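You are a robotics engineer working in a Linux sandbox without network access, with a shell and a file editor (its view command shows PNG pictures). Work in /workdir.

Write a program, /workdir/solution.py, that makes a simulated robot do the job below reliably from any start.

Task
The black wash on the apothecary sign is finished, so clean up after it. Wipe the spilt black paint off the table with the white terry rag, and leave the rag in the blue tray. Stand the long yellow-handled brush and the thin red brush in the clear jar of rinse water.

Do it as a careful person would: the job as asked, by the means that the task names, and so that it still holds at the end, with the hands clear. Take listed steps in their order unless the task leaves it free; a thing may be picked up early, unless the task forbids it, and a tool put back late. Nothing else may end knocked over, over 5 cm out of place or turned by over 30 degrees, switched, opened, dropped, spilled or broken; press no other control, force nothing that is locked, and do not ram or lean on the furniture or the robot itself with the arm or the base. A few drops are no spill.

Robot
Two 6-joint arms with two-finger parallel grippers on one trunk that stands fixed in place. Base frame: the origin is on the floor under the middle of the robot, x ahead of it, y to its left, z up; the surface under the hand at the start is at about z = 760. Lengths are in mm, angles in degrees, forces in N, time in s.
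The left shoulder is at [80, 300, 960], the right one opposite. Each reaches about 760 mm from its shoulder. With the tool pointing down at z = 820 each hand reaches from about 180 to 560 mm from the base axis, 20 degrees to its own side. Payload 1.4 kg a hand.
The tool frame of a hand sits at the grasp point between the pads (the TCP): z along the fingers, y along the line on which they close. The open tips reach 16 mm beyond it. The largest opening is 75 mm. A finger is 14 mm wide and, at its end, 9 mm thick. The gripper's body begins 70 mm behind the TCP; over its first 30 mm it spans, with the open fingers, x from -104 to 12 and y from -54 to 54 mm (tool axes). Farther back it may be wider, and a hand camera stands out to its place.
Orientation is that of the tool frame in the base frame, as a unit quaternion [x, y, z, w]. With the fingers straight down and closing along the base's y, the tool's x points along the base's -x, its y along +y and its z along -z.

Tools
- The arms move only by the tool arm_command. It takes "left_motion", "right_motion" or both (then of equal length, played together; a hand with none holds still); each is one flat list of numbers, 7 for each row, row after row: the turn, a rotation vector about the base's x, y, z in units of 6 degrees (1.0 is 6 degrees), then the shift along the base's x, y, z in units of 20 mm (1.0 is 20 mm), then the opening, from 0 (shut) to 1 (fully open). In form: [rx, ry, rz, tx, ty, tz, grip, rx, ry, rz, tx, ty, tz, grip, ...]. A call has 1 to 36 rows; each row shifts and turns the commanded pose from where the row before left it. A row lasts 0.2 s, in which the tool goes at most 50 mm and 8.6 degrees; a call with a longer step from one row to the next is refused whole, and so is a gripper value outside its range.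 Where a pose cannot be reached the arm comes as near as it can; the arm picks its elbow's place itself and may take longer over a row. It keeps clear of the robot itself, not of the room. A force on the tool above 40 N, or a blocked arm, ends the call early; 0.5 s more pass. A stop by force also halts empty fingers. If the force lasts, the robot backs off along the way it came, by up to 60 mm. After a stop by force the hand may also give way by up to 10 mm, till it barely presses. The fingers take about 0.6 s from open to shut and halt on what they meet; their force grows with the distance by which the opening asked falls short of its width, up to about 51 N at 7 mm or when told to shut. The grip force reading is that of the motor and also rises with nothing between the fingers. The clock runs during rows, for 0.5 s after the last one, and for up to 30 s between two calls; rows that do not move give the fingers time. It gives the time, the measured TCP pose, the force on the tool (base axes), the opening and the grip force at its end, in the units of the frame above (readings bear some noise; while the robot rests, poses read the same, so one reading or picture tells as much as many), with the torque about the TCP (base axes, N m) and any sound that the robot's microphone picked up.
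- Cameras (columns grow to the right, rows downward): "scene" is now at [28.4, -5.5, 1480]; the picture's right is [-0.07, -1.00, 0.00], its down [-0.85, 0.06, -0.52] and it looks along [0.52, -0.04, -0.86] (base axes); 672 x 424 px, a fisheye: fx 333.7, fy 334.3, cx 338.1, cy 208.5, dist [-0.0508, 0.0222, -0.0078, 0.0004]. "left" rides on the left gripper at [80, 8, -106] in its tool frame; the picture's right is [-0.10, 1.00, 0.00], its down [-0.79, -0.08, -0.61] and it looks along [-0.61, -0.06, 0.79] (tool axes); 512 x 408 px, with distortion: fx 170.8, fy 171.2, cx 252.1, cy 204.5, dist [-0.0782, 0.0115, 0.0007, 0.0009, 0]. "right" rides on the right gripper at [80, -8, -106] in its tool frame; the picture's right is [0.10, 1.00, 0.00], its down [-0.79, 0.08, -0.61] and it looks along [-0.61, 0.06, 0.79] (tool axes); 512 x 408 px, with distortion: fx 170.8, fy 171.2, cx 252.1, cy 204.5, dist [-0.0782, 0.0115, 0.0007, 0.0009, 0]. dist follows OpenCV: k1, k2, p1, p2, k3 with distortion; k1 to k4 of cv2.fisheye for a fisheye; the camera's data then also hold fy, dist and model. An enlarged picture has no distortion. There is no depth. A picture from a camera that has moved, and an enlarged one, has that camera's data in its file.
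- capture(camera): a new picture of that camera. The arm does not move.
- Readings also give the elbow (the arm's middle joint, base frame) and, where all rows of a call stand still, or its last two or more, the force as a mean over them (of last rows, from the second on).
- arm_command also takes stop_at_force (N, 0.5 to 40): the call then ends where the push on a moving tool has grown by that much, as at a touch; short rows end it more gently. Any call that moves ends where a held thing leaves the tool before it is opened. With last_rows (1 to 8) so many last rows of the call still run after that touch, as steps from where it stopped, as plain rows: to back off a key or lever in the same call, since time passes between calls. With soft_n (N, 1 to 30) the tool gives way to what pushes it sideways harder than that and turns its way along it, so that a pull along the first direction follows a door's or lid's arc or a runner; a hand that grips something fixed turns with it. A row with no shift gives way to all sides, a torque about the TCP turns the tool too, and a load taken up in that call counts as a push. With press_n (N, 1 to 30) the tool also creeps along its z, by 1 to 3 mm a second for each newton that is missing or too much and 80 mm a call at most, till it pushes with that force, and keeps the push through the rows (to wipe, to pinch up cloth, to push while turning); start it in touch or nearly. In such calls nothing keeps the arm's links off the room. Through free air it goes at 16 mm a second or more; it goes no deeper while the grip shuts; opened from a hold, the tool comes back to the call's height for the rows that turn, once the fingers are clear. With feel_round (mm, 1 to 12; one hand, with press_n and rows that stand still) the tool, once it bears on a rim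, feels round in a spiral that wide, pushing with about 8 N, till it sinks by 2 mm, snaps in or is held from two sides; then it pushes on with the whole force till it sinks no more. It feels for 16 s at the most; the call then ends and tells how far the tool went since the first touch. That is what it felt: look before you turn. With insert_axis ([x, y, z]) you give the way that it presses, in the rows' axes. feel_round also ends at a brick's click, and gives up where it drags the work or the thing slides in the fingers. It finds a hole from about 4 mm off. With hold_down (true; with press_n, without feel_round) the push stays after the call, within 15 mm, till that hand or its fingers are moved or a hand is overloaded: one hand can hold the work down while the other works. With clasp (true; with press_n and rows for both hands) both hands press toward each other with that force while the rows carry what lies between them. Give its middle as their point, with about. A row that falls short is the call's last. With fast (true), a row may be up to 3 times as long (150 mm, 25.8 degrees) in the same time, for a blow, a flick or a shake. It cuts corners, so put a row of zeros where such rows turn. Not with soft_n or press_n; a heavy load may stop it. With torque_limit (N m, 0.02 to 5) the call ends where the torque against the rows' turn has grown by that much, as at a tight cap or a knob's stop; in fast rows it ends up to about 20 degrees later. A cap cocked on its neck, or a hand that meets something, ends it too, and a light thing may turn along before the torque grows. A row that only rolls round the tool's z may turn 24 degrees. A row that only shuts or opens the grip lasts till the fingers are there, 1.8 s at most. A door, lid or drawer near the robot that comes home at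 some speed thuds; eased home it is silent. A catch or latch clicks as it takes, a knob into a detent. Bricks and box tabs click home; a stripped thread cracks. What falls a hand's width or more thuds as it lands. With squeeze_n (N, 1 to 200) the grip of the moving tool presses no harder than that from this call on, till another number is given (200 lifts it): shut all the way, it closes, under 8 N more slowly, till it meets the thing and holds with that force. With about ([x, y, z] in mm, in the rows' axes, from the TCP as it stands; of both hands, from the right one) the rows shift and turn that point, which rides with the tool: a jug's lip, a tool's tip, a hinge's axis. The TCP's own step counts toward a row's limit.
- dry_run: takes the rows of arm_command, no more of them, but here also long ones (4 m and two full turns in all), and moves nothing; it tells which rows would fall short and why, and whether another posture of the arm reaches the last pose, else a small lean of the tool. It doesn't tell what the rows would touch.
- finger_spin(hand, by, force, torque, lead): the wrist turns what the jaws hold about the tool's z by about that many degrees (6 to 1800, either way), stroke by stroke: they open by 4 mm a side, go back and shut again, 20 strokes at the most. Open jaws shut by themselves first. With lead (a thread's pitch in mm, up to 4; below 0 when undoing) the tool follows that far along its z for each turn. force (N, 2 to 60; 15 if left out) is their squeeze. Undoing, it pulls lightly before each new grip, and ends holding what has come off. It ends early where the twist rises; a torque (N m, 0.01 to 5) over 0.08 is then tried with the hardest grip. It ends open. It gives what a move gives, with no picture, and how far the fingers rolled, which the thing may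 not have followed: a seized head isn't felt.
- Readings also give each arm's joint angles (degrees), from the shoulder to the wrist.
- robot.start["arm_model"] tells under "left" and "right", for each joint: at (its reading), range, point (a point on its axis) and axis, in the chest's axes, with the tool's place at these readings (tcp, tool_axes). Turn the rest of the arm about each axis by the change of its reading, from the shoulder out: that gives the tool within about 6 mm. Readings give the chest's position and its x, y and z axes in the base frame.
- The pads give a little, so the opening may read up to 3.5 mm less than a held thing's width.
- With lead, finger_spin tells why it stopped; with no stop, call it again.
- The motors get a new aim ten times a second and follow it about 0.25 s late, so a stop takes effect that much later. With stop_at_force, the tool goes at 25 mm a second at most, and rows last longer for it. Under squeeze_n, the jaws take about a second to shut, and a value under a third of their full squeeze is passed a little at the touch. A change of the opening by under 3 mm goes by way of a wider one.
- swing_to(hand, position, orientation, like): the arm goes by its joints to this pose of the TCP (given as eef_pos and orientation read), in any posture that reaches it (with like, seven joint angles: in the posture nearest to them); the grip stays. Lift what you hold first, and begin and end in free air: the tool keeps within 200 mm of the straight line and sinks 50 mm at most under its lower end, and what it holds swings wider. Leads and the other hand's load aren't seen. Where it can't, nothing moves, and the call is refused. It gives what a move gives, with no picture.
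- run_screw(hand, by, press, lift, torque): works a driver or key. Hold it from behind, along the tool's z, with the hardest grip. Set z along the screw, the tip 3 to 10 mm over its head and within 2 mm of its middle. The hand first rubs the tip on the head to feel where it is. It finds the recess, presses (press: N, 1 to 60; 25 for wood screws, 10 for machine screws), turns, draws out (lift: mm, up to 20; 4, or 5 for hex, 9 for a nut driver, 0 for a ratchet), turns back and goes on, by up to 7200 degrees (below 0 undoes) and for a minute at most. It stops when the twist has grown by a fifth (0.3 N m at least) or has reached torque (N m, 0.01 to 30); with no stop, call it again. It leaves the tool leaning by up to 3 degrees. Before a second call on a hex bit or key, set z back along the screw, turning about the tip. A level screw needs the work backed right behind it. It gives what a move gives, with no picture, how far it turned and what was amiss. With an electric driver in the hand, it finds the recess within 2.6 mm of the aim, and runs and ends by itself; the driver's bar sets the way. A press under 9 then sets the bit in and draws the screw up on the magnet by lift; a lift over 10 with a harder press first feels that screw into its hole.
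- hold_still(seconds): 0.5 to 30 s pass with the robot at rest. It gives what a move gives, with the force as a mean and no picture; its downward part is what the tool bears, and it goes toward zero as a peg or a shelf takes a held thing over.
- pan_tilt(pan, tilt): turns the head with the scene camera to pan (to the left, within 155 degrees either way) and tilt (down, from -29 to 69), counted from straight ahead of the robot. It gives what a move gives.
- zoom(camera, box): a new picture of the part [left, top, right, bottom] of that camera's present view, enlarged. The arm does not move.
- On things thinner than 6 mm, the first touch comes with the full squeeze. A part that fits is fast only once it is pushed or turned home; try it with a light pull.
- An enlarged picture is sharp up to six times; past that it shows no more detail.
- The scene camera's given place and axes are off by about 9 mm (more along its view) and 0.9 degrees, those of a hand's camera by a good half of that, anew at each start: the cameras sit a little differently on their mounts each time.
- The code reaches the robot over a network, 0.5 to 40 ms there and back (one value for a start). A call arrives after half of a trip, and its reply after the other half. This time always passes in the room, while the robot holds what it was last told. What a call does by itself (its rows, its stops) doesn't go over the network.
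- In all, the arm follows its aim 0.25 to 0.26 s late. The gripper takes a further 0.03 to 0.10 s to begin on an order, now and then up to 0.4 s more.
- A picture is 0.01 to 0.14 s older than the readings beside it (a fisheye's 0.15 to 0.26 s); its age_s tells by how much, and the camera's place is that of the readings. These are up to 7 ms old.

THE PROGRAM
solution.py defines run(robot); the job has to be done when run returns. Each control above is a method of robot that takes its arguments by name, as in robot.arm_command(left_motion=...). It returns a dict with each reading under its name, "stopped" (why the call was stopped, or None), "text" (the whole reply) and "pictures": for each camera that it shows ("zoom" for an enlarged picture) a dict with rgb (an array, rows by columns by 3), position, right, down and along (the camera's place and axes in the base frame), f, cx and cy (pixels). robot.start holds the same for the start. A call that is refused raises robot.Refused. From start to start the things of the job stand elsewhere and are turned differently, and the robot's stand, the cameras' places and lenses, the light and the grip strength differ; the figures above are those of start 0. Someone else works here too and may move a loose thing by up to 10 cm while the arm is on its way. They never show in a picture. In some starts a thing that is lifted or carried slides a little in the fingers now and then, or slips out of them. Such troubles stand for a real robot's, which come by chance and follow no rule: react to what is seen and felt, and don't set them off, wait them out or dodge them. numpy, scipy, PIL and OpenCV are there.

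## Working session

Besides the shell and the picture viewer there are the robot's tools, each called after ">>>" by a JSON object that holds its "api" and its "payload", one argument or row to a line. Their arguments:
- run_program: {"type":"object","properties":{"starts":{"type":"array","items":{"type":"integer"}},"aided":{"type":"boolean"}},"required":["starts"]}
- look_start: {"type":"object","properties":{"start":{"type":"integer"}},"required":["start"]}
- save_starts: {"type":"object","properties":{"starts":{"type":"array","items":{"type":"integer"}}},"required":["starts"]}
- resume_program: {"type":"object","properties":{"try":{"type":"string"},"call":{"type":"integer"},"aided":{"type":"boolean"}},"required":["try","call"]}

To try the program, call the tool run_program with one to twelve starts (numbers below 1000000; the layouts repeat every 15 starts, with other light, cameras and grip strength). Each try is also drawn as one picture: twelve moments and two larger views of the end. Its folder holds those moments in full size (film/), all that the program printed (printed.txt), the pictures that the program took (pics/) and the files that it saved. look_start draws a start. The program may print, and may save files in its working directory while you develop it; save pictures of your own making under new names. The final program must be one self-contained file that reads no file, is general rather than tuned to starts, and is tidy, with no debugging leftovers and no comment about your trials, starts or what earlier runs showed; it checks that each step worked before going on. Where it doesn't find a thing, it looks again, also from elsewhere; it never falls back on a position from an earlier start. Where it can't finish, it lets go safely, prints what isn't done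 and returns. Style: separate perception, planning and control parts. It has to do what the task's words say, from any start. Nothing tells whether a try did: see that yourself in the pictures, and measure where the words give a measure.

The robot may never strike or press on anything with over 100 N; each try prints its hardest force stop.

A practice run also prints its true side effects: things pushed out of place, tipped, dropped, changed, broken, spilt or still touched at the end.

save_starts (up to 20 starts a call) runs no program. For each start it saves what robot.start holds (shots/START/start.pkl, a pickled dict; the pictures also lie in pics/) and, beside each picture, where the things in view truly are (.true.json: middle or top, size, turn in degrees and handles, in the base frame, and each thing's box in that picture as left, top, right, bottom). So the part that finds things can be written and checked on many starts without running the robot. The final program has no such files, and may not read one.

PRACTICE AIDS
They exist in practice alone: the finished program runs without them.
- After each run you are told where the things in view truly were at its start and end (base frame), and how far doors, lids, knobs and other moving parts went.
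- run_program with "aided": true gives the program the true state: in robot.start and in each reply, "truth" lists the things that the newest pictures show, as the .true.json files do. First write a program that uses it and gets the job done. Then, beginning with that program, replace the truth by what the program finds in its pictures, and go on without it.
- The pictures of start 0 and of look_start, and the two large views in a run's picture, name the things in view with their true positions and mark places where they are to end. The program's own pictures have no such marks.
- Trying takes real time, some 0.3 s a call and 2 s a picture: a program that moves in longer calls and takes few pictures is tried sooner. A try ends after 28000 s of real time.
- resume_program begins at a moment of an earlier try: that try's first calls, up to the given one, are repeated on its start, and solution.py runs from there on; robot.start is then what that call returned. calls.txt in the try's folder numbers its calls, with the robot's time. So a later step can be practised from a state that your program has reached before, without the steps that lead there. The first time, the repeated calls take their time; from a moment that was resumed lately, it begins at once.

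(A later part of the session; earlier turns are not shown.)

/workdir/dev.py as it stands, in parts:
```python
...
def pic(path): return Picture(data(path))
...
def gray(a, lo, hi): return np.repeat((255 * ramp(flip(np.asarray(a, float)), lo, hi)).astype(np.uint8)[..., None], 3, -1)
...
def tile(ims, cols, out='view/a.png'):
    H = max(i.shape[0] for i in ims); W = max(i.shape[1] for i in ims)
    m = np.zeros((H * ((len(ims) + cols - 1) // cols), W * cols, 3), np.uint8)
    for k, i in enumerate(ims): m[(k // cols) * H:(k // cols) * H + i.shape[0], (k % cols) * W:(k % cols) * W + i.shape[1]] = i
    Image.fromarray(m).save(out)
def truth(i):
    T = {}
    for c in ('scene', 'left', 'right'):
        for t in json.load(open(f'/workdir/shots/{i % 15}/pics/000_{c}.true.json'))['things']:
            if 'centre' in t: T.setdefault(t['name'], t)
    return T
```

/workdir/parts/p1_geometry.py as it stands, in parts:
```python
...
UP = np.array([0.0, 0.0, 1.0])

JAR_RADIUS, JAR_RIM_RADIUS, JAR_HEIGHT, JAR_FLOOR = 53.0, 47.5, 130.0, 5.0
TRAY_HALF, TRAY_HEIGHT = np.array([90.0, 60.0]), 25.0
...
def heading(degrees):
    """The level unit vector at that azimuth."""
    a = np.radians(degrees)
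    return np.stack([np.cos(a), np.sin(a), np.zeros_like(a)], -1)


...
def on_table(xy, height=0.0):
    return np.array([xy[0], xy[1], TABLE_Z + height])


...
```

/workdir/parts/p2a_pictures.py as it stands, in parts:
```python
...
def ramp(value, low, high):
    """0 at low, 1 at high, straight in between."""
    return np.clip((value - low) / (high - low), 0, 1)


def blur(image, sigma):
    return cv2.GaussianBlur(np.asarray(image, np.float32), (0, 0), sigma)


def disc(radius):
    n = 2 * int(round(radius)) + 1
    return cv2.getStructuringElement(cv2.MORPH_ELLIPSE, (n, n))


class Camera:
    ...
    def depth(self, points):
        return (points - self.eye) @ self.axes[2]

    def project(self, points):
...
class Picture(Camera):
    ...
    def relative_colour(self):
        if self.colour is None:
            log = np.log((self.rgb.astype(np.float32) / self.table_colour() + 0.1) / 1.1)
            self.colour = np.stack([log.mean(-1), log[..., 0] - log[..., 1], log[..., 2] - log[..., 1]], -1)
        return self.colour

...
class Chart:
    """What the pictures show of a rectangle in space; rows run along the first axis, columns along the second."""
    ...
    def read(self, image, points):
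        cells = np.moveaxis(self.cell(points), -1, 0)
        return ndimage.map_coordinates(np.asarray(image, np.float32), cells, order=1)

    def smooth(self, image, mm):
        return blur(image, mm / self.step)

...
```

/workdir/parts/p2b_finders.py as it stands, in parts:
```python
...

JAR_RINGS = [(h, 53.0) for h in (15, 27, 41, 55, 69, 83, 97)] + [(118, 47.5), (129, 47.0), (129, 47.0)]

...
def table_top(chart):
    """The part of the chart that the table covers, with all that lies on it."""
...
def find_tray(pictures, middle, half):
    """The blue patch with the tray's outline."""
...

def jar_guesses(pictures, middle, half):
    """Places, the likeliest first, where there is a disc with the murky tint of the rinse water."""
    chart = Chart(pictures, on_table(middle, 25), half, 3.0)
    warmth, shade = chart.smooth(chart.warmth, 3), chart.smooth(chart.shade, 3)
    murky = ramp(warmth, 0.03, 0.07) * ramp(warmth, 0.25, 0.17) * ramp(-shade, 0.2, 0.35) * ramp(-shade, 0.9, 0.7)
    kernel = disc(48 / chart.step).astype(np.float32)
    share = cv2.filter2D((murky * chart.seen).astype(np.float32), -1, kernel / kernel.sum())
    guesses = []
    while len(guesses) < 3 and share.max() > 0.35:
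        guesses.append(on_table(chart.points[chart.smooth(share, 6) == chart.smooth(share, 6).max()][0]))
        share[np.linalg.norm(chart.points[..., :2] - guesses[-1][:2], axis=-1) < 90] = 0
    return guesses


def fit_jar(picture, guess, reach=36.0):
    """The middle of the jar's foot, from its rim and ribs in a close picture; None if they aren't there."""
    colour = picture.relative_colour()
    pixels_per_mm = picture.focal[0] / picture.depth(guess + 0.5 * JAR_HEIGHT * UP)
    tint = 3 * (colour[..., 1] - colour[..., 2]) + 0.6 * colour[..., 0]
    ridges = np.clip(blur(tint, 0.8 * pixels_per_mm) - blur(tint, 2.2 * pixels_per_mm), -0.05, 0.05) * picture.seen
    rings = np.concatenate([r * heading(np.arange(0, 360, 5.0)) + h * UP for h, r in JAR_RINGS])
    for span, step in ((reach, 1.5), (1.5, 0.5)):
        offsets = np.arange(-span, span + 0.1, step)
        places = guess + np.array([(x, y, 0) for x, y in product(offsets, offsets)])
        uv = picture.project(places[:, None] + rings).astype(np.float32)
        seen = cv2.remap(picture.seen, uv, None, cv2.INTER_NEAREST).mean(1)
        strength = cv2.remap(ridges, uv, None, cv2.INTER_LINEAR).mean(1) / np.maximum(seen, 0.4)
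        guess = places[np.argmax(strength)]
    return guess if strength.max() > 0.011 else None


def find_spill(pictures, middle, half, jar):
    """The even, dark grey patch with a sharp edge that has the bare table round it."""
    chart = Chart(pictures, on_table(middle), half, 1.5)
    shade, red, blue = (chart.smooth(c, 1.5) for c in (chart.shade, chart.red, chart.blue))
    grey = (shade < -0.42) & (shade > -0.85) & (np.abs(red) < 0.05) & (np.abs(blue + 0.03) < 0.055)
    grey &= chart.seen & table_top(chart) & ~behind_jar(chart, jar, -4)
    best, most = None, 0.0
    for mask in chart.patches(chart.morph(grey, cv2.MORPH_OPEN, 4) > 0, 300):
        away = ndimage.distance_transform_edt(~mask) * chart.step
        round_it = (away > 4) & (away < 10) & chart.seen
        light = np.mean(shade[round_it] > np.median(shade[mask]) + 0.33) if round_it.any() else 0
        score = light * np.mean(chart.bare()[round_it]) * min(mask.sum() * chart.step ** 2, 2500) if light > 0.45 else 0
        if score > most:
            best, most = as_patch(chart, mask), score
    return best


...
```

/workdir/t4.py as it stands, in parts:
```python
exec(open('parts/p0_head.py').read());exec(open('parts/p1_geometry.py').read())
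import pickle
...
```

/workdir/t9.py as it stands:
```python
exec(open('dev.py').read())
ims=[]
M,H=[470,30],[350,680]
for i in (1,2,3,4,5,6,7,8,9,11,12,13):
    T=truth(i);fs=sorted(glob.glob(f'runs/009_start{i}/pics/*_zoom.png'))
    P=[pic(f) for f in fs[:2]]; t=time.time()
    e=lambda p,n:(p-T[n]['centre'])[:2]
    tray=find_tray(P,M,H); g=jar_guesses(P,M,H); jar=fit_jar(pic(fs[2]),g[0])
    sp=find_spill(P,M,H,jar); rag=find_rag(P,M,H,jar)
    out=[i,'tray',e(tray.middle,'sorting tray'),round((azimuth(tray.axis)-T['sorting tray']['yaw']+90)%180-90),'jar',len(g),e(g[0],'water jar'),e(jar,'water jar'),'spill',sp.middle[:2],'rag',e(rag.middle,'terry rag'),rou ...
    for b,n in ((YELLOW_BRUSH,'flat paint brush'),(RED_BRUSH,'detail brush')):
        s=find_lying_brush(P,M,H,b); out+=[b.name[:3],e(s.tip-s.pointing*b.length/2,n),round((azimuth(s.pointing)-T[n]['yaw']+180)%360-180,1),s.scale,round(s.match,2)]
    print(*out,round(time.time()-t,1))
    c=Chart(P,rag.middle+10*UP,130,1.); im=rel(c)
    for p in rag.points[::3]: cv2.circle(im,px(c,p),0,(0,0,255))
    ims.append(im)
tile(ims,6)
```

View /workdir/view/a.png

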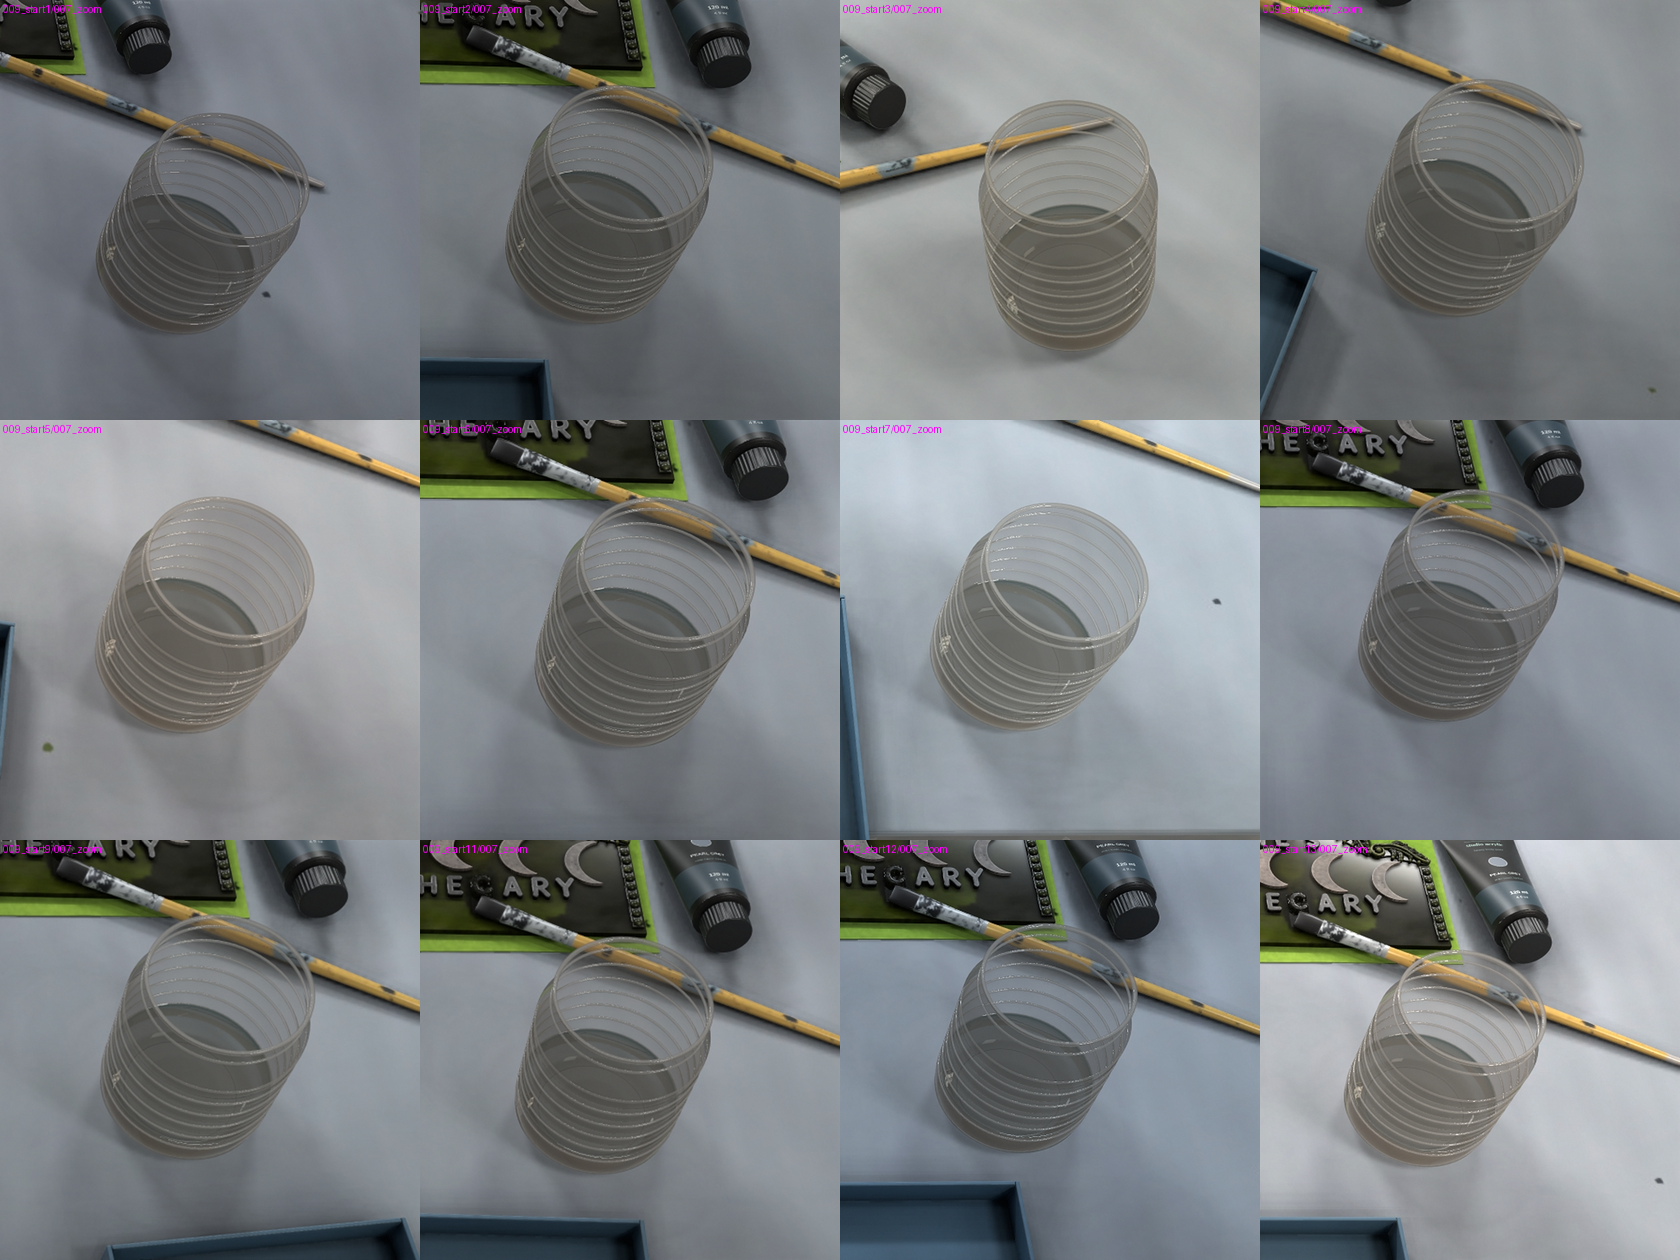

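```bash
cd /workdir && cat > t10.py <<'EOF'
exec(open('dev.py').read())
ims=[]
M,H=[470,30],[350,680]
def fit(picture, guess, reach=36.0):
    colour = picture.relative_colour()
    pixels_per_mm = picture.focal[0] / picture.depth(guess + 0.5 * JAR_HEIGHT * UP)
    tint = 3 * (colour[..., 1] - colour[..., 2]) + 0.6 * colour[..., 0]
    ridges = np.clip(blur(tint, 0.8 * pixels_per_mm) - blur(tint, 2.2 * pixels_per_mm), -0.05, 0.05) * picture.seen
    rings = np.concatenate([r * heading(np.arange(0, 360, 5.0)) + h * UP for h, r in JAR_RINGS])
    for span, step in ((reach, 1.5), (1.5, 0.5)):
        offsets = np.arange(-span, span + 0.1, step)
        places = guess + np.array([(x, y, 0) for x, y in product(offsets, offsets)])
        uv = picture.project(places[:, None] + rings).astype(np.float32)
        seen = cv2.remap(picture.seen, uv, None, cv2.INTER_NEAREST).mean(1)
        strength = cv2.remap(ridges, uv, None, cv2.INTER_LINEAR).mean(1) / np.maximum(seen, 0.4)
        if span>2: S=strength.reshape(len(offsets),-1)
        guess = places[np.argmax(strength)]
    return guess, strength.max(), ridges, S, rings
for i in (1,2,3,4,5,6,7,8,9,11,12,13):
    T=truth(i);fs=sorted(glob.glob(f'runs/009_start{i}/pics/*_zoom.png'))
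    P=[pic(f) for f in fs[:2]]
    e=lambda p,n:(p-T[n]['centre'])[:2]
    tray=find_tray(P,M,H); g=jar_guesses(P,M,H); p=pic(fs[2]); jar,s,r,S,rings=fit(p,g[0])
    pk=np.sort(S[(S==ndimage.maximum_filter(S,5))])[::-1][:3]
    print(i,e(tray.middle,'sorting tray'),e(g[0],'water jar'),e(jar,'water jar'),round(s,4),(pk*1000))
    im=gray(r[::-1,::-1],-.05,.05)
    for u in p.project(jar+rings): cv2.circle(im,tuple(u.astype(int)),1,(255,0,0))
    ims.append(cv2.resize(im[80:600,80:600],(420,420),interpolation=cv2.INTER_AREA))
tile(ims,4)
EOF
python3 t10.py
```

```text
1 [-11.1   0.1] [-16.   6.] [-5. -4.] 0.0179 [15.1 11.6  9.1]
2 [3.3 6.7] [-1. 10.] [10.  4.] 0.0235 [21.  16.5  8.2]
3 [-10.2  -7.7] [-439. -469.] [-476.5 -506.5] 0.0 [0. 0. 0.]
4 [ 3.9 -9. ] [ 3. -5.] [ 3.5 -8. ] 0.0258 [23.5 19.3  7.4]
5 [ 6.5 -0.5] [ 3. -1.] [ 5. -2.] 0.0381 [33.1 12.  11.2]
6 [ -1.2 -11.9] [ -1. -11.] [-5.  -7.5] 0.0182 [15.8 11.3 10.6]
7 [ 6.2 -0.2] [1. 3.] [10. -5.] 0.0246 [24.1 16.3 11.6]
8 [17.5 -0.4] [18. -3.] [20.5 -4. ] 0.0253 [23.8 15.8  7.6]
9 [ 5.4 -5.5] [ 5. -2.] [ 6.5 -3.5] 0.0279 [27.9 14.7  7.1]
11 [-2.   2.9] [-6.  7.] [5.5 1.5] 0.0192 [17.4 13.2  8.5]
12 [ 8.6 -0.1] [6. 3.] [11.  1.] 0.0294 [25.  11.7  9.5]
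13 [-2.   6.2] [-6. 11.] [5.5 3.5] 0.0191 [18.4 15.8  7.4]
```

View /workdir/view/a.png

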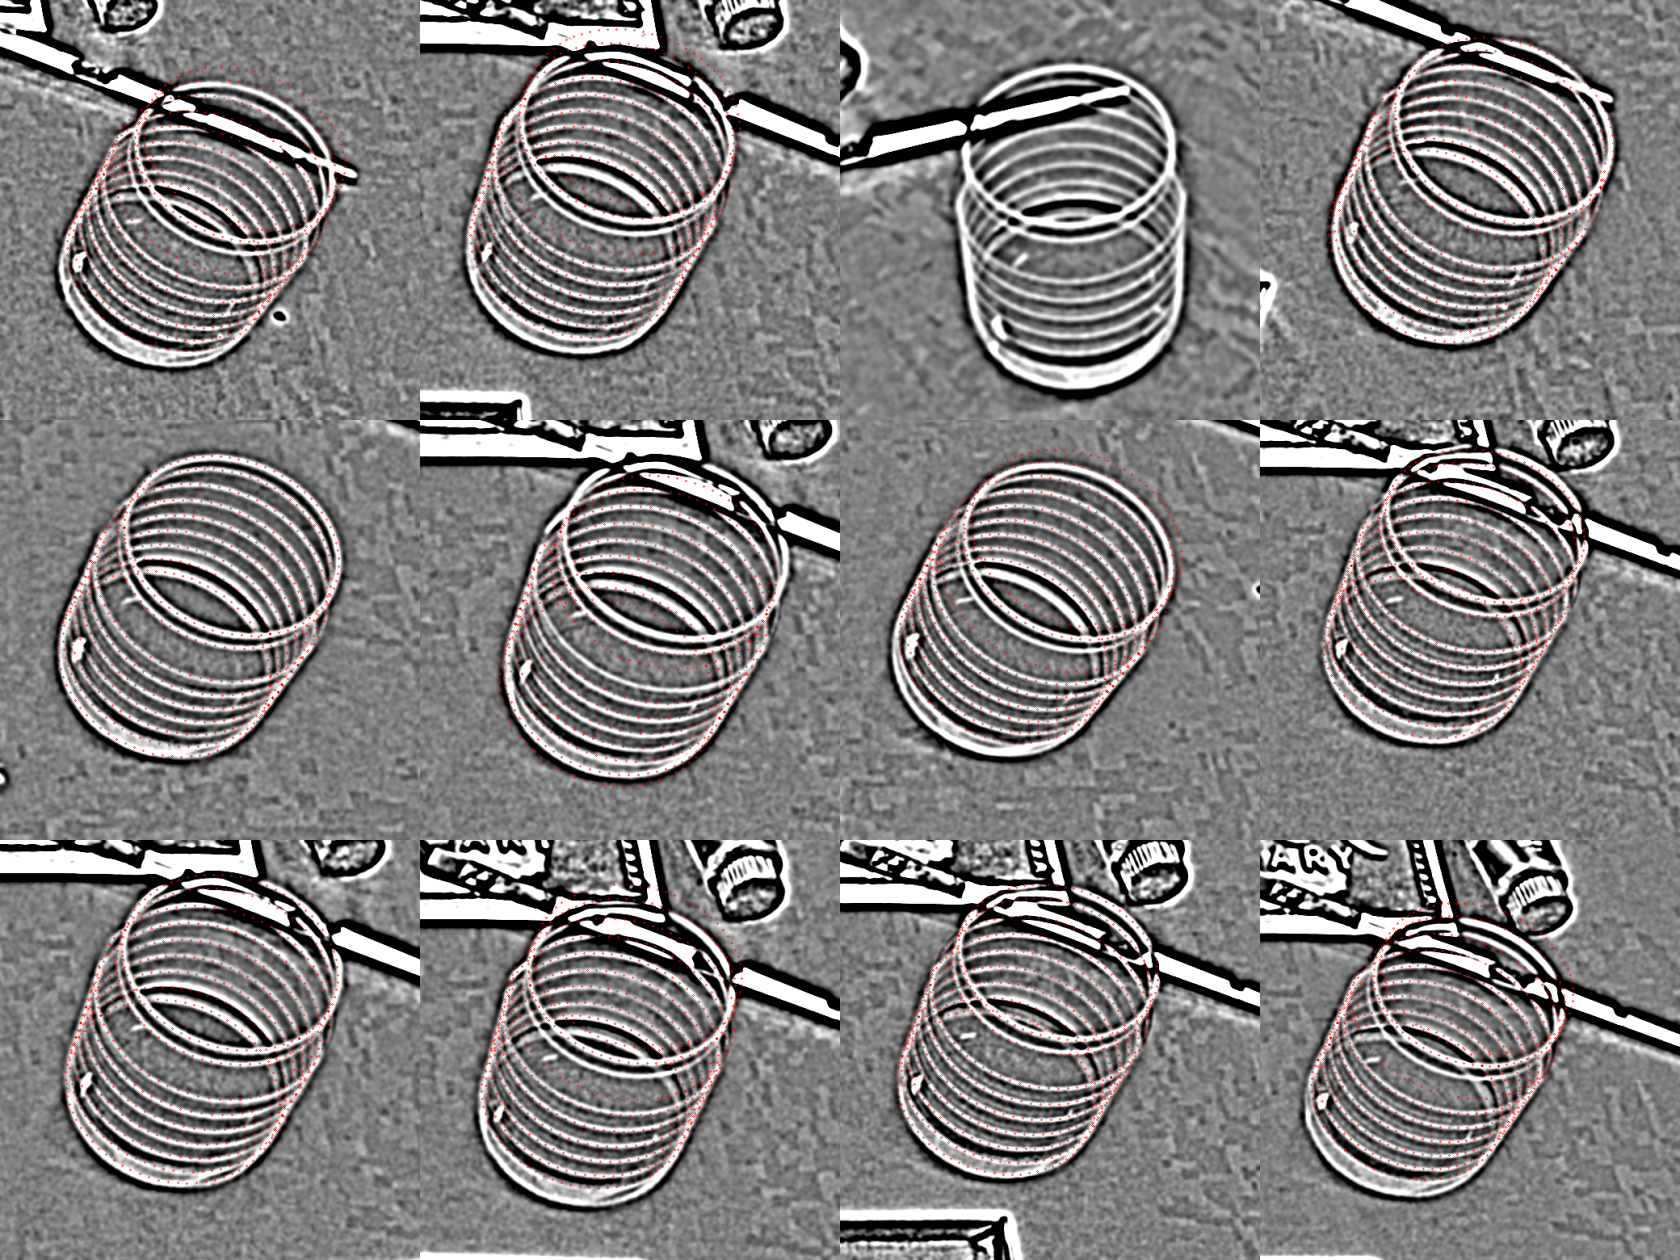

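```bash
cd /workdir && cat > t10.py <<'EOF'
exec(open('dev.py').read())
ims=[]
M,H=[470,30],[350,680]
def fit(picture, guess, reach=36.0):
    colour = picture.relative_colour()
    pixels_per_mm = picture.focal[0] / picture.depth(guess + 0.5 * JAR_HEIGHT * UP)
    tint = 3 * (colour[..., 1] - colour[..., 2]) + 0.6 * colour[..., 0]
    ridges = np.clip(blur(tint, 1.0 * pixels_per_mm) - blur(tint, 3 * pixels_per_mm), -0.05, 0.05) * picture.seen
    rings = np.concatenate([r * heading(np.arange(0, 360, 5.0)) + h * UP for h, r in [(129,47.0)]])
    for span, step in ((reach, 1.), (1.5, 0.5)):
        offsets = np.arange(-span, span + 0.1, step)
        places = guess + np.array([(x, y, 0) for x, y in product(offsets, offsets)])
        uv = picture.project(places[:, None] + rings).astype(np.float32)
        seen = cv2.remap(picture.seen, uv, None, cv2.INTER_NEAREST).mean(1)
        strength = cv2.remap(ridges, uv, None, cv2.INTER_LINEAR).mean(1) / np.maximum(seen, 0.4)
        if span>2: S=strength.reshape(len(offsets),-1)
        guess = places[np.argmax(strength)]
    return guess, strength.max(), ridges, S, rings
prof=[]
for i in (1,2,3,4,5,6,7,8,9,11,12,13):
    T=truth(i);fs=sorted(glob.glob(f'runs/009_start{i}/pics/*_zoom.png'))
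    P=[pic(f) for f in fs[:2]]
    e=lambda p,n:(p-T[n]['centre'])[:2]
    tray=find_tray(P,M,H); g=jar_guesses(P,M,H); p=pic(fs[2]); 
    g0=min(g,key=lambda x:np.linalg.norm(e(x,'water jar')))
    jar,s,r,S,rings=fit(p,g0)
    pk=np.sort(S[(S==ndimage.maximum_filter(S,5))])[::-1][:3]
    print(i,len(g),e(tray.middle,'sorting tray'),e(g0,'water jar'),e(jar,'water jar'),round(s,4),(pk*1000))
    im=gray(r[::-1,::-1],-.05,.05)
    for u in p.project(jar+rings): cv2.circle(im,tuple(u.astype(int)),1,(255,0,0))
    ims.append(cv2.resize(im[80:600,80:600],(420,420),interpolation=cv2.INTER_AREA))
    hs=np.arange(-10,140,1.); rs=np.arange(40,60,1.)
    pr=np.array([[cv2.remap(r,p.project(jar+rr*heading(np.arange(0,360,5.))+h*UP)[None].astype(np.float32),None,cv2.INTER_LINEAR).mean() for rr in rs] for h in hs])
    prof.append(pr)
pr=np.mean(prof,0)
for a,b in np.argwhere((pr==ndimage.maximum_filter(pr,5))&(pr>0.005)): print(hs[a],rs[b],round(pr[a,b],3),np.array([q[a,b] for q in prof])*1000)
tile(ims,4)
EOF
python3 t10.py
```

```text
1 1 [-11.1   0.1] [-16.   6.] [-49.5  30.5] 0.0361 [33.7 18.2 17.7]
2 1 [3.3 6.7] [-1. 10.] [-35.5  27. ] 0.0324 [31.7 23.4 18.1]
3 3 [-10.2  -7.7] [-13.  -7.] [-9.5 -8. ] 0.041 [39.3 17.3 16.1]
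4 2 [ 3.9 -9. ] [ 3. -5.] [ 3.5 -7.5] 0.0358 [30.1 29.8 18.4]
5 3 [ 6.5 -0.5] [ 3. -1.] [ 4.5 -2. ] 0.0498 [49.6 28.2 24.2]
6 2 [ -1.2 -11.9] [ -1. -11.] [-3.5 -8.5] 0.0314 [28.6 22.2 21.3]
7 2 [ 6.2 -0.2] [1. 3.] [-29.  25.] 0.036 [36.  26.8 23. ]
8 2 [17.5 -0.4] [18. -3.] [21.5 -4. ] 0.0289 [28.4 26.6 12.2]
9 2 [ 5.4 -5.5] [ 5. -2.] [ 0.  -0.5] 0.0316 [30.9 28.7 21.6]
11 1 [-2.   2.9] [-6.  7.] [-36.  21.] 0.0284 [28.4 20.1 18.1]
12 2 [ 8.6 -0.1] [6. 3.] [12.5  1. ] 0.0303 [29.8 29.5 14.1]
13 3 [-2.   6.2] [-6. 11.] [-3. 10.] 0.0249 [24.9 15.2 13.5]
-8.0 40.0 0.008 [ 0.3  1.2 19.3 19.  14.  -4.7 -4.  15.2 -8.1  9.3 17.3 12.1]
-2.0 43.0 0.008 [ 2.2  3.5 17.  14.6 21.2  0.2 -3.6 13.5 -6.1  9.6 13.  15.2]
2.0 41.0 0.009 [ 1.4  5.2 12.   8.4 15.1 18.  -2.5  9.5 18.7  3.6  8.3 12.5]
6.0 48.0 0.009 [ 1.1  1.6 15.  18.3 16.  -3.4  2.3 13.6 -5.6  9.7 12.  21.4]
19.0 50.0 0.017 [ 1.4  1.8 30.1 33.4 31.1 18.3 -1.8 21.6 15.5  3.2 22.6 27.5]
27.0 54.0 0.018 [-0.4  1.  31.2 24.2 25.7 29.6  4.3 31.9 13.9  0.7 29.4 21.1]
33.0 58.0 0.008 [-0.  -0.5 14.6 11.1 12.5  8.7  3.3 15.1  7.   1.8 16.6 11.2]
34.0 50.0 0.01 [-1.   1.4 17.  15.5 18.8  9.2  3.3 18.3 14.5 -2.8 18.3  3.9]
40.0 53.0 0.017 [-0.7  0.5 34.7 19.7 27.9 21.7  2.3 28.7 28.6 -2.9 25.6 18.4]
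47.0 49.0 0.008 [-2.2 -1.2 11.7 22.  19.3  6.   4.1 14.3 14.8 -4.2  9.6  2.5]
54.0 53.0 0.014 [-3.7 -3.  33.6 22.1 28.7 16.6 -1.1 26.5 14.7 -4.  25.3 17.4]
62.0 58.0 0.006 [ 5.1  1.2 14.5  0.6  9.5  0.1 10.4 12.6  4.3 -6.7 12.3  7.2]
68.0 53.0 0.014 [  1.8  -4.7  33.4  22.3  29.1  12.9   6.1  30.2  10.8 -26.7  28.6  18.3]
81.0 46.0 0.009 [36.6 35.2 -2.7  5.1  7.8  7.1 38.1 -1.5  3.9 -5.8 -6.4 -6.9]
82.0 53.0 0.012 [-19.6 -21.7  37.8  22.5  29.4  17.5 -17.3  26.9  12.6   8.8  26.5  15. ]
90.0 48.0 0.011 [32.   5.9 11.9 15.9  9.7  2.4 24.7  3.4 -4.8 29.6 -2.1  0.3]
96.0 53.0 0.014 [ 8.2 10.5 22.8 17.2 28.5 16.3  7.7 21.3  6.5 -3.6 23.4 12.8]
104.0 47.0 0.012 [30.6 32.7  5.7 -1.4  2.   4.6 35.  -0.7 -2.7 16.8 11.5  5.2]
111.0 43.0 0.008 [ 5.6 14.1  9.7  8.4 17.7 -0.4  8.3 11.3 -4.1  7.6 18.  -3. ]
118.0 47.0 0.019 [15.1 27.4 27.9 25.7 30.8 -4.5 22.3 19.9 -3.4 17.6 27.9 20. ]
118.0 55.0 0.006 [14.3  7.6  8.8  0.5  7.6  4.1 11.  -1.9 -1.2  2.6  4.6  8.7]
123.0 44.0 0.014 [ 9.  19.4  9.9 17.9 22.6 11.4 17.   6.5 14.1 18.3 17.  -0.9]
124.0 51.0 0.01 [12.5 14.6 13.2 -6.8 11.2 10.7 16.1 11.1 -0.  11.5  9.8 12.9]
129.0 47.0 0.034 [36.1 32.4 41.  35.8 49.8 31.4 36.  28.9 31.6 28.4 30.3 24.9]
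136.0 51.0 0.007 [ 6.9 14.8 10.4  4.   7.9 -1.4 13.   9.1 -0.3  6.4  5.9  7.3]
```

```bash
cd /workdir && python3 - <<'EOF'
s=open('t10.py').read()
s=s.replace("for h, r in [(129,47.0)]]","for h, r in RR]").replace("prof=[]","prof=[]\nRR=[(129,47.)]*3+[(118,47.),(65,50.),(5,50.)]")
s=s.replace("reach=36.0","reach=21.0")
open('t10.py','w').write(s)
EOF
python3 t10.py
```

```text
1 1 [-11.1   0.1] [-16.   6.] [-34.5  20. ] 0.013 [12.8 11.9 11.1]
2 1 [3.3 6.7] [-1. 10.] [-4.  11.5] 0.012 [12.  11.5 10.7]
3 3 [-10.2  -7.7] [-13.  -7.] [-9. -8.] 0.0265 [26.5  9.   7.9]
4 2 [ 3.9 -9. ] [ 3. -5.] [ 3.5 -7.5] 0.0219 [19.7 11.5  8.3]
5 3 [ 6.5 -0.5] [ 3. -1.] [ 5. -2.] 0.0312 [31.2 14.4 11.7]
6 2 [ -1.2 -11.9] [ -1. -11.] [  2.  -11.5] 0.018 [17.7 14.6 11. ]
7 2 [ 6.2 -0.2] [1. 3.] [3.5 0.5] 0.0174 [17.  10.4  9.3]
8 2 [17.5 -0.4] [18. -3.] [21.  -4.5] 0.0211 [20.5 10.   7.6]
9 2 [ 5.4 -5.5] [ 5. -2.] [ 6.5 -4. ] 0.0209 [20.8 12.6  9.5]
11 1 [-2.   2.9] [-6.  7.] [-2.   6.5] 0.0145 [14.1 11.   9.6]
12 2 [ 8.6 -0.1] [6. 3.] [12.5  1. ] 0.0203 [19.7 14.1  7.7]
13 3 [-2.   6.2] [-6. 11.] [-3. 10.] 0.0157 [15.7  9.5  8.3]
-7.0 41.0 0.013 [-1.4 -4.9 19.  20.5 15.5 16.3 14.5 17.2 17.9 12.9 18.2  8. ]
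-2.0 44.0 0.013 [-3.  -7.5 17.6 17.8 18.4 12.  18.7 18.7 17.3 18.4 14.9  9.1]
5.0 48.0 0.013 [-1.  -6.3 15.1 16.7 16.2 12.8 17.6 18.  12.  20.8 13.8 19.1]
5.0 59.0 0.005 [-1.2 -4.1  7.7  8.3  8.4 -2.3  7.6  6.9  8.   7.7  6.7  8.7]
6.0 42.0 0.01 [ 1.2  8.7 18.   6.4  7.8 13.8  6.3  9.9 11.3  7.5 13.6 13.7]
15.0 52.0 0.025 [ -2.5 -20.7  36.7  30.1  40.2  16.7  40.4  30.1  33.2  25.5  32.   35. ]
27.0 45.0 0.008 [-2.5 -4.4 11.1 17.6 11.   7.4 18.6 12.9 10.7  4.2 10.5  2.6]
27.0 54.0 0.019 [ -3.2 -23.   31.   24.2  31.4  14.2  20.7  33.3  29.3  24.8  29.4  21.1]
33.0 40.0 0.007 [-3.6 -4.6  7.4 11.8  9.5  6.  16.1  9.3 12.1  7.4  8.3  0.7]
33.0 57.0 0.01 [ 0.4 -4.3 15.1 13.1 12.9  8.5 13.   7.5 13.7 13.6 15.3 13.4]
35.0 50.0 0.013 [-5.8 11.8 16.1 19.9 23.2  5.1 17.  17.3 20.6 10.6 14.4  7.2]
40.0 53.0 0.021 [-3.8 21.8 33.  19.7 33.5 13.4 20.2 31.1 28.  13.7 25.6 18.4]
41.0 45.0 0.005 [-7.7  1.4  8.4 12.   9.8 -6.2 13.4 10.3  9.3  5.1  8.  -0.8]
47.0 40.0 0.006 [ 9.2  7.7  8.   2.7  1.3 -8.1 14.5 11.1  5.8  7.4  9.2  0.6]
47.0 49.0 0.01 [-19.1  18.9  11.4  22.   19.9   4.9  13.9  16.2  15.7   6.9   9.6   2.5]
48.0 57.0 0.007 [-7.5  4.4 13.   4.6 11.3  2.2  5.4  7.1 12.3 10.2 10.1 12.4]
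52.0 43.0 0.008 [ 6.9  8.1 13.3  6.   4.6  8.  12.4 10.2  2.9 11.1 13.4  3.9]
54.0 53.0 0.017 [-29.    3.8  32.3  22.1  33.7   8.2  21.3  28.5  24.9  14.8  25.3  17.4]
61.0 49.0 0.012 [ 9.9  7.8 11.3 21.  20.7  2.5 14.2 18.  15.7  6.3 12.6  2.8]
62.0 57.0 0.008 [-12.7  -0.   14.1  10.6  15.7   3.2   8.4   4.8  12.   13.   10.3  13.7]
68.0 44.0 0.005 [-12.2  -2.5   7.2  13.2  11.    0.6  12.2  10.8   8.6   5.2   8.5  -1.1]
68.0 53.0 0.021 [ 3.2  6.3 33.7 22.3 34.9  9.4 20.7 31.8 27.4 17.4 28.6 18.3]
76.0 49.0 0.011 [12.9  0.5 10.3 21.3 19.1  6.4 12.  16.7 16.2  7.6  8.8  2.1]
76.0 57.0 0.007 [ 3.4 -0.6 15.7  4.2 10.6  1.4  4.6  1.8  8.3 12.8  8.5 10.4]
82.0 53.0 0.02 [-9.2  7.  38.5 22.5 35.2 11.8 20.4 28.7 29.4 12.3 26.5 15. ]
96.0 53.0 0.016 [-2.3  2.  25.4 17.2 33.6  4.3 18.6 24.3 21.  15.8 23.4 12.8]
105.0 58.0 0.006 [ 1.7  8.1  7.1 -0.8 11.5 12.4 -2.3  2.2 10.6  3.8  3.7 13.8]
111.0 43.0 0.007 [  7.  -10.8  12.2   8.4  18.3  -3.9   9.1   8.5   8.8  16.4  18.   -3. ]
118.0 47.0 0.021 [-2.4 -2.9 30.6 25.7 36.2 14.5 24.  24.4 30.1 23.  27.9 20. ]
128.0 46.0 0.03 [ 9.2 27.  41.7 36.  46.7 19.5 49.4 28.2 20.9 29.8 27.9 23. ]
138.0 52.0 0.008 [ 2.5  9.   8.3  4.7 11.1 14.9  7.5  6.9 15.3  7.5  1.9  8.8]
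```

```bash
cd /workdir && python3 - <<'EOF'
s=open('parts/p2b_finders.py').read()
a=s.index('def jar_guesses'); b=s.index('def find_spill')
new='''def jar_guesses(pictures, middle, half):
    """Places, the likeliest first, where the table bears a disc with the murky tint of the rinse water."""
    chart = Chart(pictures, on_table(middle, 20), half, 3.0)
    warmth, shade = chart.smooth(chart.warmth, 3), chart.smooth(chart.shade, 3)
    murky = ramp(warmth, 0.03, 0.07) * ramp(warmth, 0.25, 0.17) * ramp(-shade, 0.2, 0.35) * ramp(-shade, 0.9, 0.7)
    kernel = disc(48 / chart.step).astype(np.float32)
    share = cv2.filter2D((murky * table_top(chart) * chart.seen).astype(np.float32), -1, kernel / kernel.sum())
    share = chart.smooth(share, 6)
    guesses = []
    while len(guesses) < 3 and share.max() > 0.3:
        guesses.append(on_table(chart.points[share == share.max()][0]))
        share[np.linalg.norm(chart.points[..., :2] - guesses[-1][:2], axis=-1) < 90] = 0
    return guesses


def fit_jar(picture, guess, reach=24):
    """The middle of the jar's foot, from its rim and ribs in a close picture; None if they aren't there."""
    colour = picture.relative_colour()
    pixels_per_mm = picture.focal[0] / picture.depth(guess + 0.5 * JAR_HEIGHT * UP)
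    tint = 3 * (colour[..., 1] - colour[..., 2]) + 0.6 * colour[..., 0]
    ridges = np.clip(blur(tint, 0.9 * pixels_per_mm) - blur(tint, 2.6 * pixels_per_mm), -0.05, 0.05) * picture.seen
    places = guess + (np.moveaxis(np.indices((2 * reach + 1, 2 * reach + 1)), 0, -1) - reach) @ np.eye(3)[:2]

    def strength(heights, radius):
        rings = np.concatenate([radius * heading(np.arange(0, 360, 6.0)) + h * UP for h in heights])
        uv = picture.project(places.reshape(-1, 1, 3) + rings).astype(np.float32)
        seen = cv2.remap(picture.seen, uv, None, cv2.INTER_NEAREST).mean(1)
        return (cv2.remap(ridges, uv, None, cv2.INTER_LINEAR).mean(1) / np.maximum(seen, 0.4)).reshape(places.shape[:2])

    # The camera's own error shifts the lower ribs a little against the rim.
    ribs = [ndimage.maximum_filter(strength(heights, JAR_RADIUS), play) for heights, play in JAR_RIBS]
    score = (2 * strength([JAR_HEIGHT - 1], JAR_RIM_RADIUS) + strength([JAR_NECK], JAR_RIM_RADIUS) + sum(ribs)) / 5
    return places[score == score.max()][0] if score.max() > 0.014 else None


'''
s=s[:a]+new+s[b:]
s=s.replace("JAR_RINGS = [(h, 53.0) for h in (15, 27, 41, 55, 69, 83, 97)] + [(118, 47.5), (129, 47.0), (129, 47.0)]","JAR_NECK = 118.0\nJAR_RIBS = [((68, 82, 96), 5), ((14, 27, 40, 54), 9)]")
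open('parts/p2b_finders.py','w').write(s)
s=open('parts/p1_geometry.py').read()
s=s.replace("53.0, 47.5, 130.0, 5.0","53.0, 47.0, 130.0, 5.0")
open('parts/p1_geometry.py','w').write(s)
EOF
sed -i 's/    return places\[score == score.max()\]\[0\] if/    DBG.append(score)\n&/' parts/p2b_finders.py
cat > t10.py <<'EOF'
DBG=[]
exec(open('dev.py').read())
M,H=[470,30],[350,680]
for i in (1,2,3,4,5,6,7,8,9,11,12,13):
    T=truth(i);fs=sorted(glob.glob(f'runs/009_start{i}/pics/*_zoom.png'))
    P=[pic(f) for f in fs[:2]]
    e=lambda p,n:(p-T[n]['centre'])[:2]
    tray=find_tray(P,M,H); g=jar_guesses(P,M,H); p=pic(fs[2]); 
    jar=fit_jar(p,g[0]); S=DBG[-1]
    pk=np.sort(S[(S==ndimage.maximum_filter(S,5))])[::-1][:3]
    neg=[]
    for f,n in zip(fs[3:],('sorting tray','terry rag','detail brush','flat paint brush')):
        fit_jar(pic(f),on_table(T[n]['centre'])); neg.append(DBG[-1].max()*1000)
    print(i,len(g),e(tray.middle,'sorting tray'),e(g[0],'water jar'),e(jar,'water jar'),(pk*1000),np.array(neg))
EOF
python3 t10.py; sed -i '/DBG.append/d' parts/p2b_finders.py; python3 t9.py
```

```text
1 1 [-11.1   0.1] [-13.   3.] [-6. -3.] [15.8 13.8 11.6] [0.1 0.  0. ]
2 1 [3.3 6.7] [ 2. 10.] [2. 8.] [19.5 16.3 10.3] [0. 0. 0.]
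3 2 [-10.2  -7.7] [-10.  -7.] [-9. -8.] [35.3 14.3 12.3] [0.  9.7 0. ]
4 1 [ 3.9 -9. ] [ 6. -8.] [ 4. -8.] [29.  13.6 12.6] [0. 0. 0.]
5 3 [ 6.5 -0.5] [ 6. -1.] [ 5. -2.] [41.1 18.4 12.7] [0.  2.9 0. ]
6 1 [ -1.2 -11.9] [  2. -11.] [-4. -8.] [20.4 16.8 13.4] [0. 0. 0.]
7 2 [ 6.2 -0.2] [4. 0.] [3. 0.] [22.6 19.1 11.4] [0. 3. 0.]
8 3 [17.5 -0.4] [21. -3.] [22. -5.] [27.4 20.5  8.8] [0. 3. 0.]
9 2 [ 5.4 -5.5] [ 5. -2.] [ 7. -4.] [28.6 20.5 12.5] [6.3 6.4 0.9 5.3]
11 2 [-2.   2.9] [-3.  4.] [-2.  7.] [18.3 15.3  9.9] [0. 2. 0.]
12 2 [ 8.6 -0.1] [12.  0.] [12.  1.] [29.6 16.4 13.1] [0.  1.9 0. ]
13 3 [-2.   6.2] [-3. 11.] [-3. 10.] [20.2 14.9  7.5] [0.  0.4 0. ]
1 tray [-11.1   0.1] 0 jar 1 [-13.   3.] [-6. -3.] spill [486.9   0.2] rag [-13.8   0.5] 86 yel [-18.8   3.4] -1.4 0.98 0.98 red [-12.6   0. ] -0.6 1.0 0.99 2.3
2 tray [3.3 6.7] 0 jar 1 [ 2. 10.] [2. 8.] spill [453.1   7.1] rag [4.5 8.8] 86 yel [0.3 8.8] -1.8 0.98 0.98 red [3.3 4.2] 0.3 1.0 0.99 2.6
3 tray [-10.2  -7.7] 1 jar 2 [-10.  -7.] [-9. -8.] spill [377.  312.6] rag [-13.2  -1.2] 132 yel [-12.1  -7.3] -1.3 0.98 0.98 red [-14.8  -7.2] 0.7 1.0 1.0 2.3
4 tray [ 3.9 -9. ] 1 jar 1 [ 6. -8.] [ 4. -8.] spill [450.3  92. ] rag [-1.1 -5.9] 86 yel [ 0.8 -7. ] -0.6 0.98 0.98 red [-1.1 -8.5] 0.4 1.0 0.99 2.3
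5 tray [ 6.5 -0.5] 0 jar 3 [ 6. -1.] [ 5. -2.] spill [506.3 -49.1] rag [8.7 4. ] 87 yel [8.  0.3] -1.3 1.0 1.0 red [2.  2.2] 0.4 1.0 0.99 2.5
6 tray [ -1.2 -11.9] 0 jar 1 [  2. -11.] [-4. -8.] spill [451.9  -3.5] rag [8.4 3. ] 87 yel [ 8.3 -9.4] -1.3 1.02 0.97 red [-1.9  6.4] 0.4 1.04 0.99 2.4
7 tray [ 6.2 -0.2] 1 jar 2 [4. 0.] [3. 0.] spill [501.7 -48.5] rag [1.2 4. ] 87 yel [-1.9  3.1] -1.2 0.98 1.0 red [-1.2  1.7] 0.1 1.0 0.99 2.5
8 tray [17.5 -0.4] 0 jar 3 [21. -3.] [22. -5.] spill [519.6 -48.8] rag [23.5  6.8] 87 yel [24.1 -0.3] -1.7 1.02 0.96 red [13.3  7.9] -0.2 1.02 0.99 2.3
9 tray [ 5.4 -5.5] 0 jar 2 [ 5. -2.] [ 7. -4.] spill [455.8   1.9] rag [9.9 8.1] 87 yel [11.1  1.2] -1.3 1.02 0.96 red [-2.7  3.3] 1.1 1.02 0.95 2.4
11 tray [-2.   2.9] 1 jar 2 [-3.  4.] [-2.  7.] spill [494.1   4.3] rag [-9.6  5.4] 87 yel [-6.2  6.3] -1.3 0.98 0.98 red [-9.   1.7] 1.0 0.98 0.99 2.4
12 tray [ 8.6 -0.1] 1 jar 2 [12.  0.] [12.  1.] spill [509.6 -46.7] rag [10.1  6.5] 87 yel [11.9  3.1] -1.2 1.0 0.96 red [7.7 4.3] 0.2 1.02 0.98 2.4
13 tray [-2.   6.2] 0 jar 3 [-3. 11.] [-3. 10.] spill [495.1 -90.6] rag [-7.1 10.9] 87 yel [-6.3 11.7] -1.5 0.98 0.96 red [-6.5  7.9] 1.1 0.98 0.99 2.2
```

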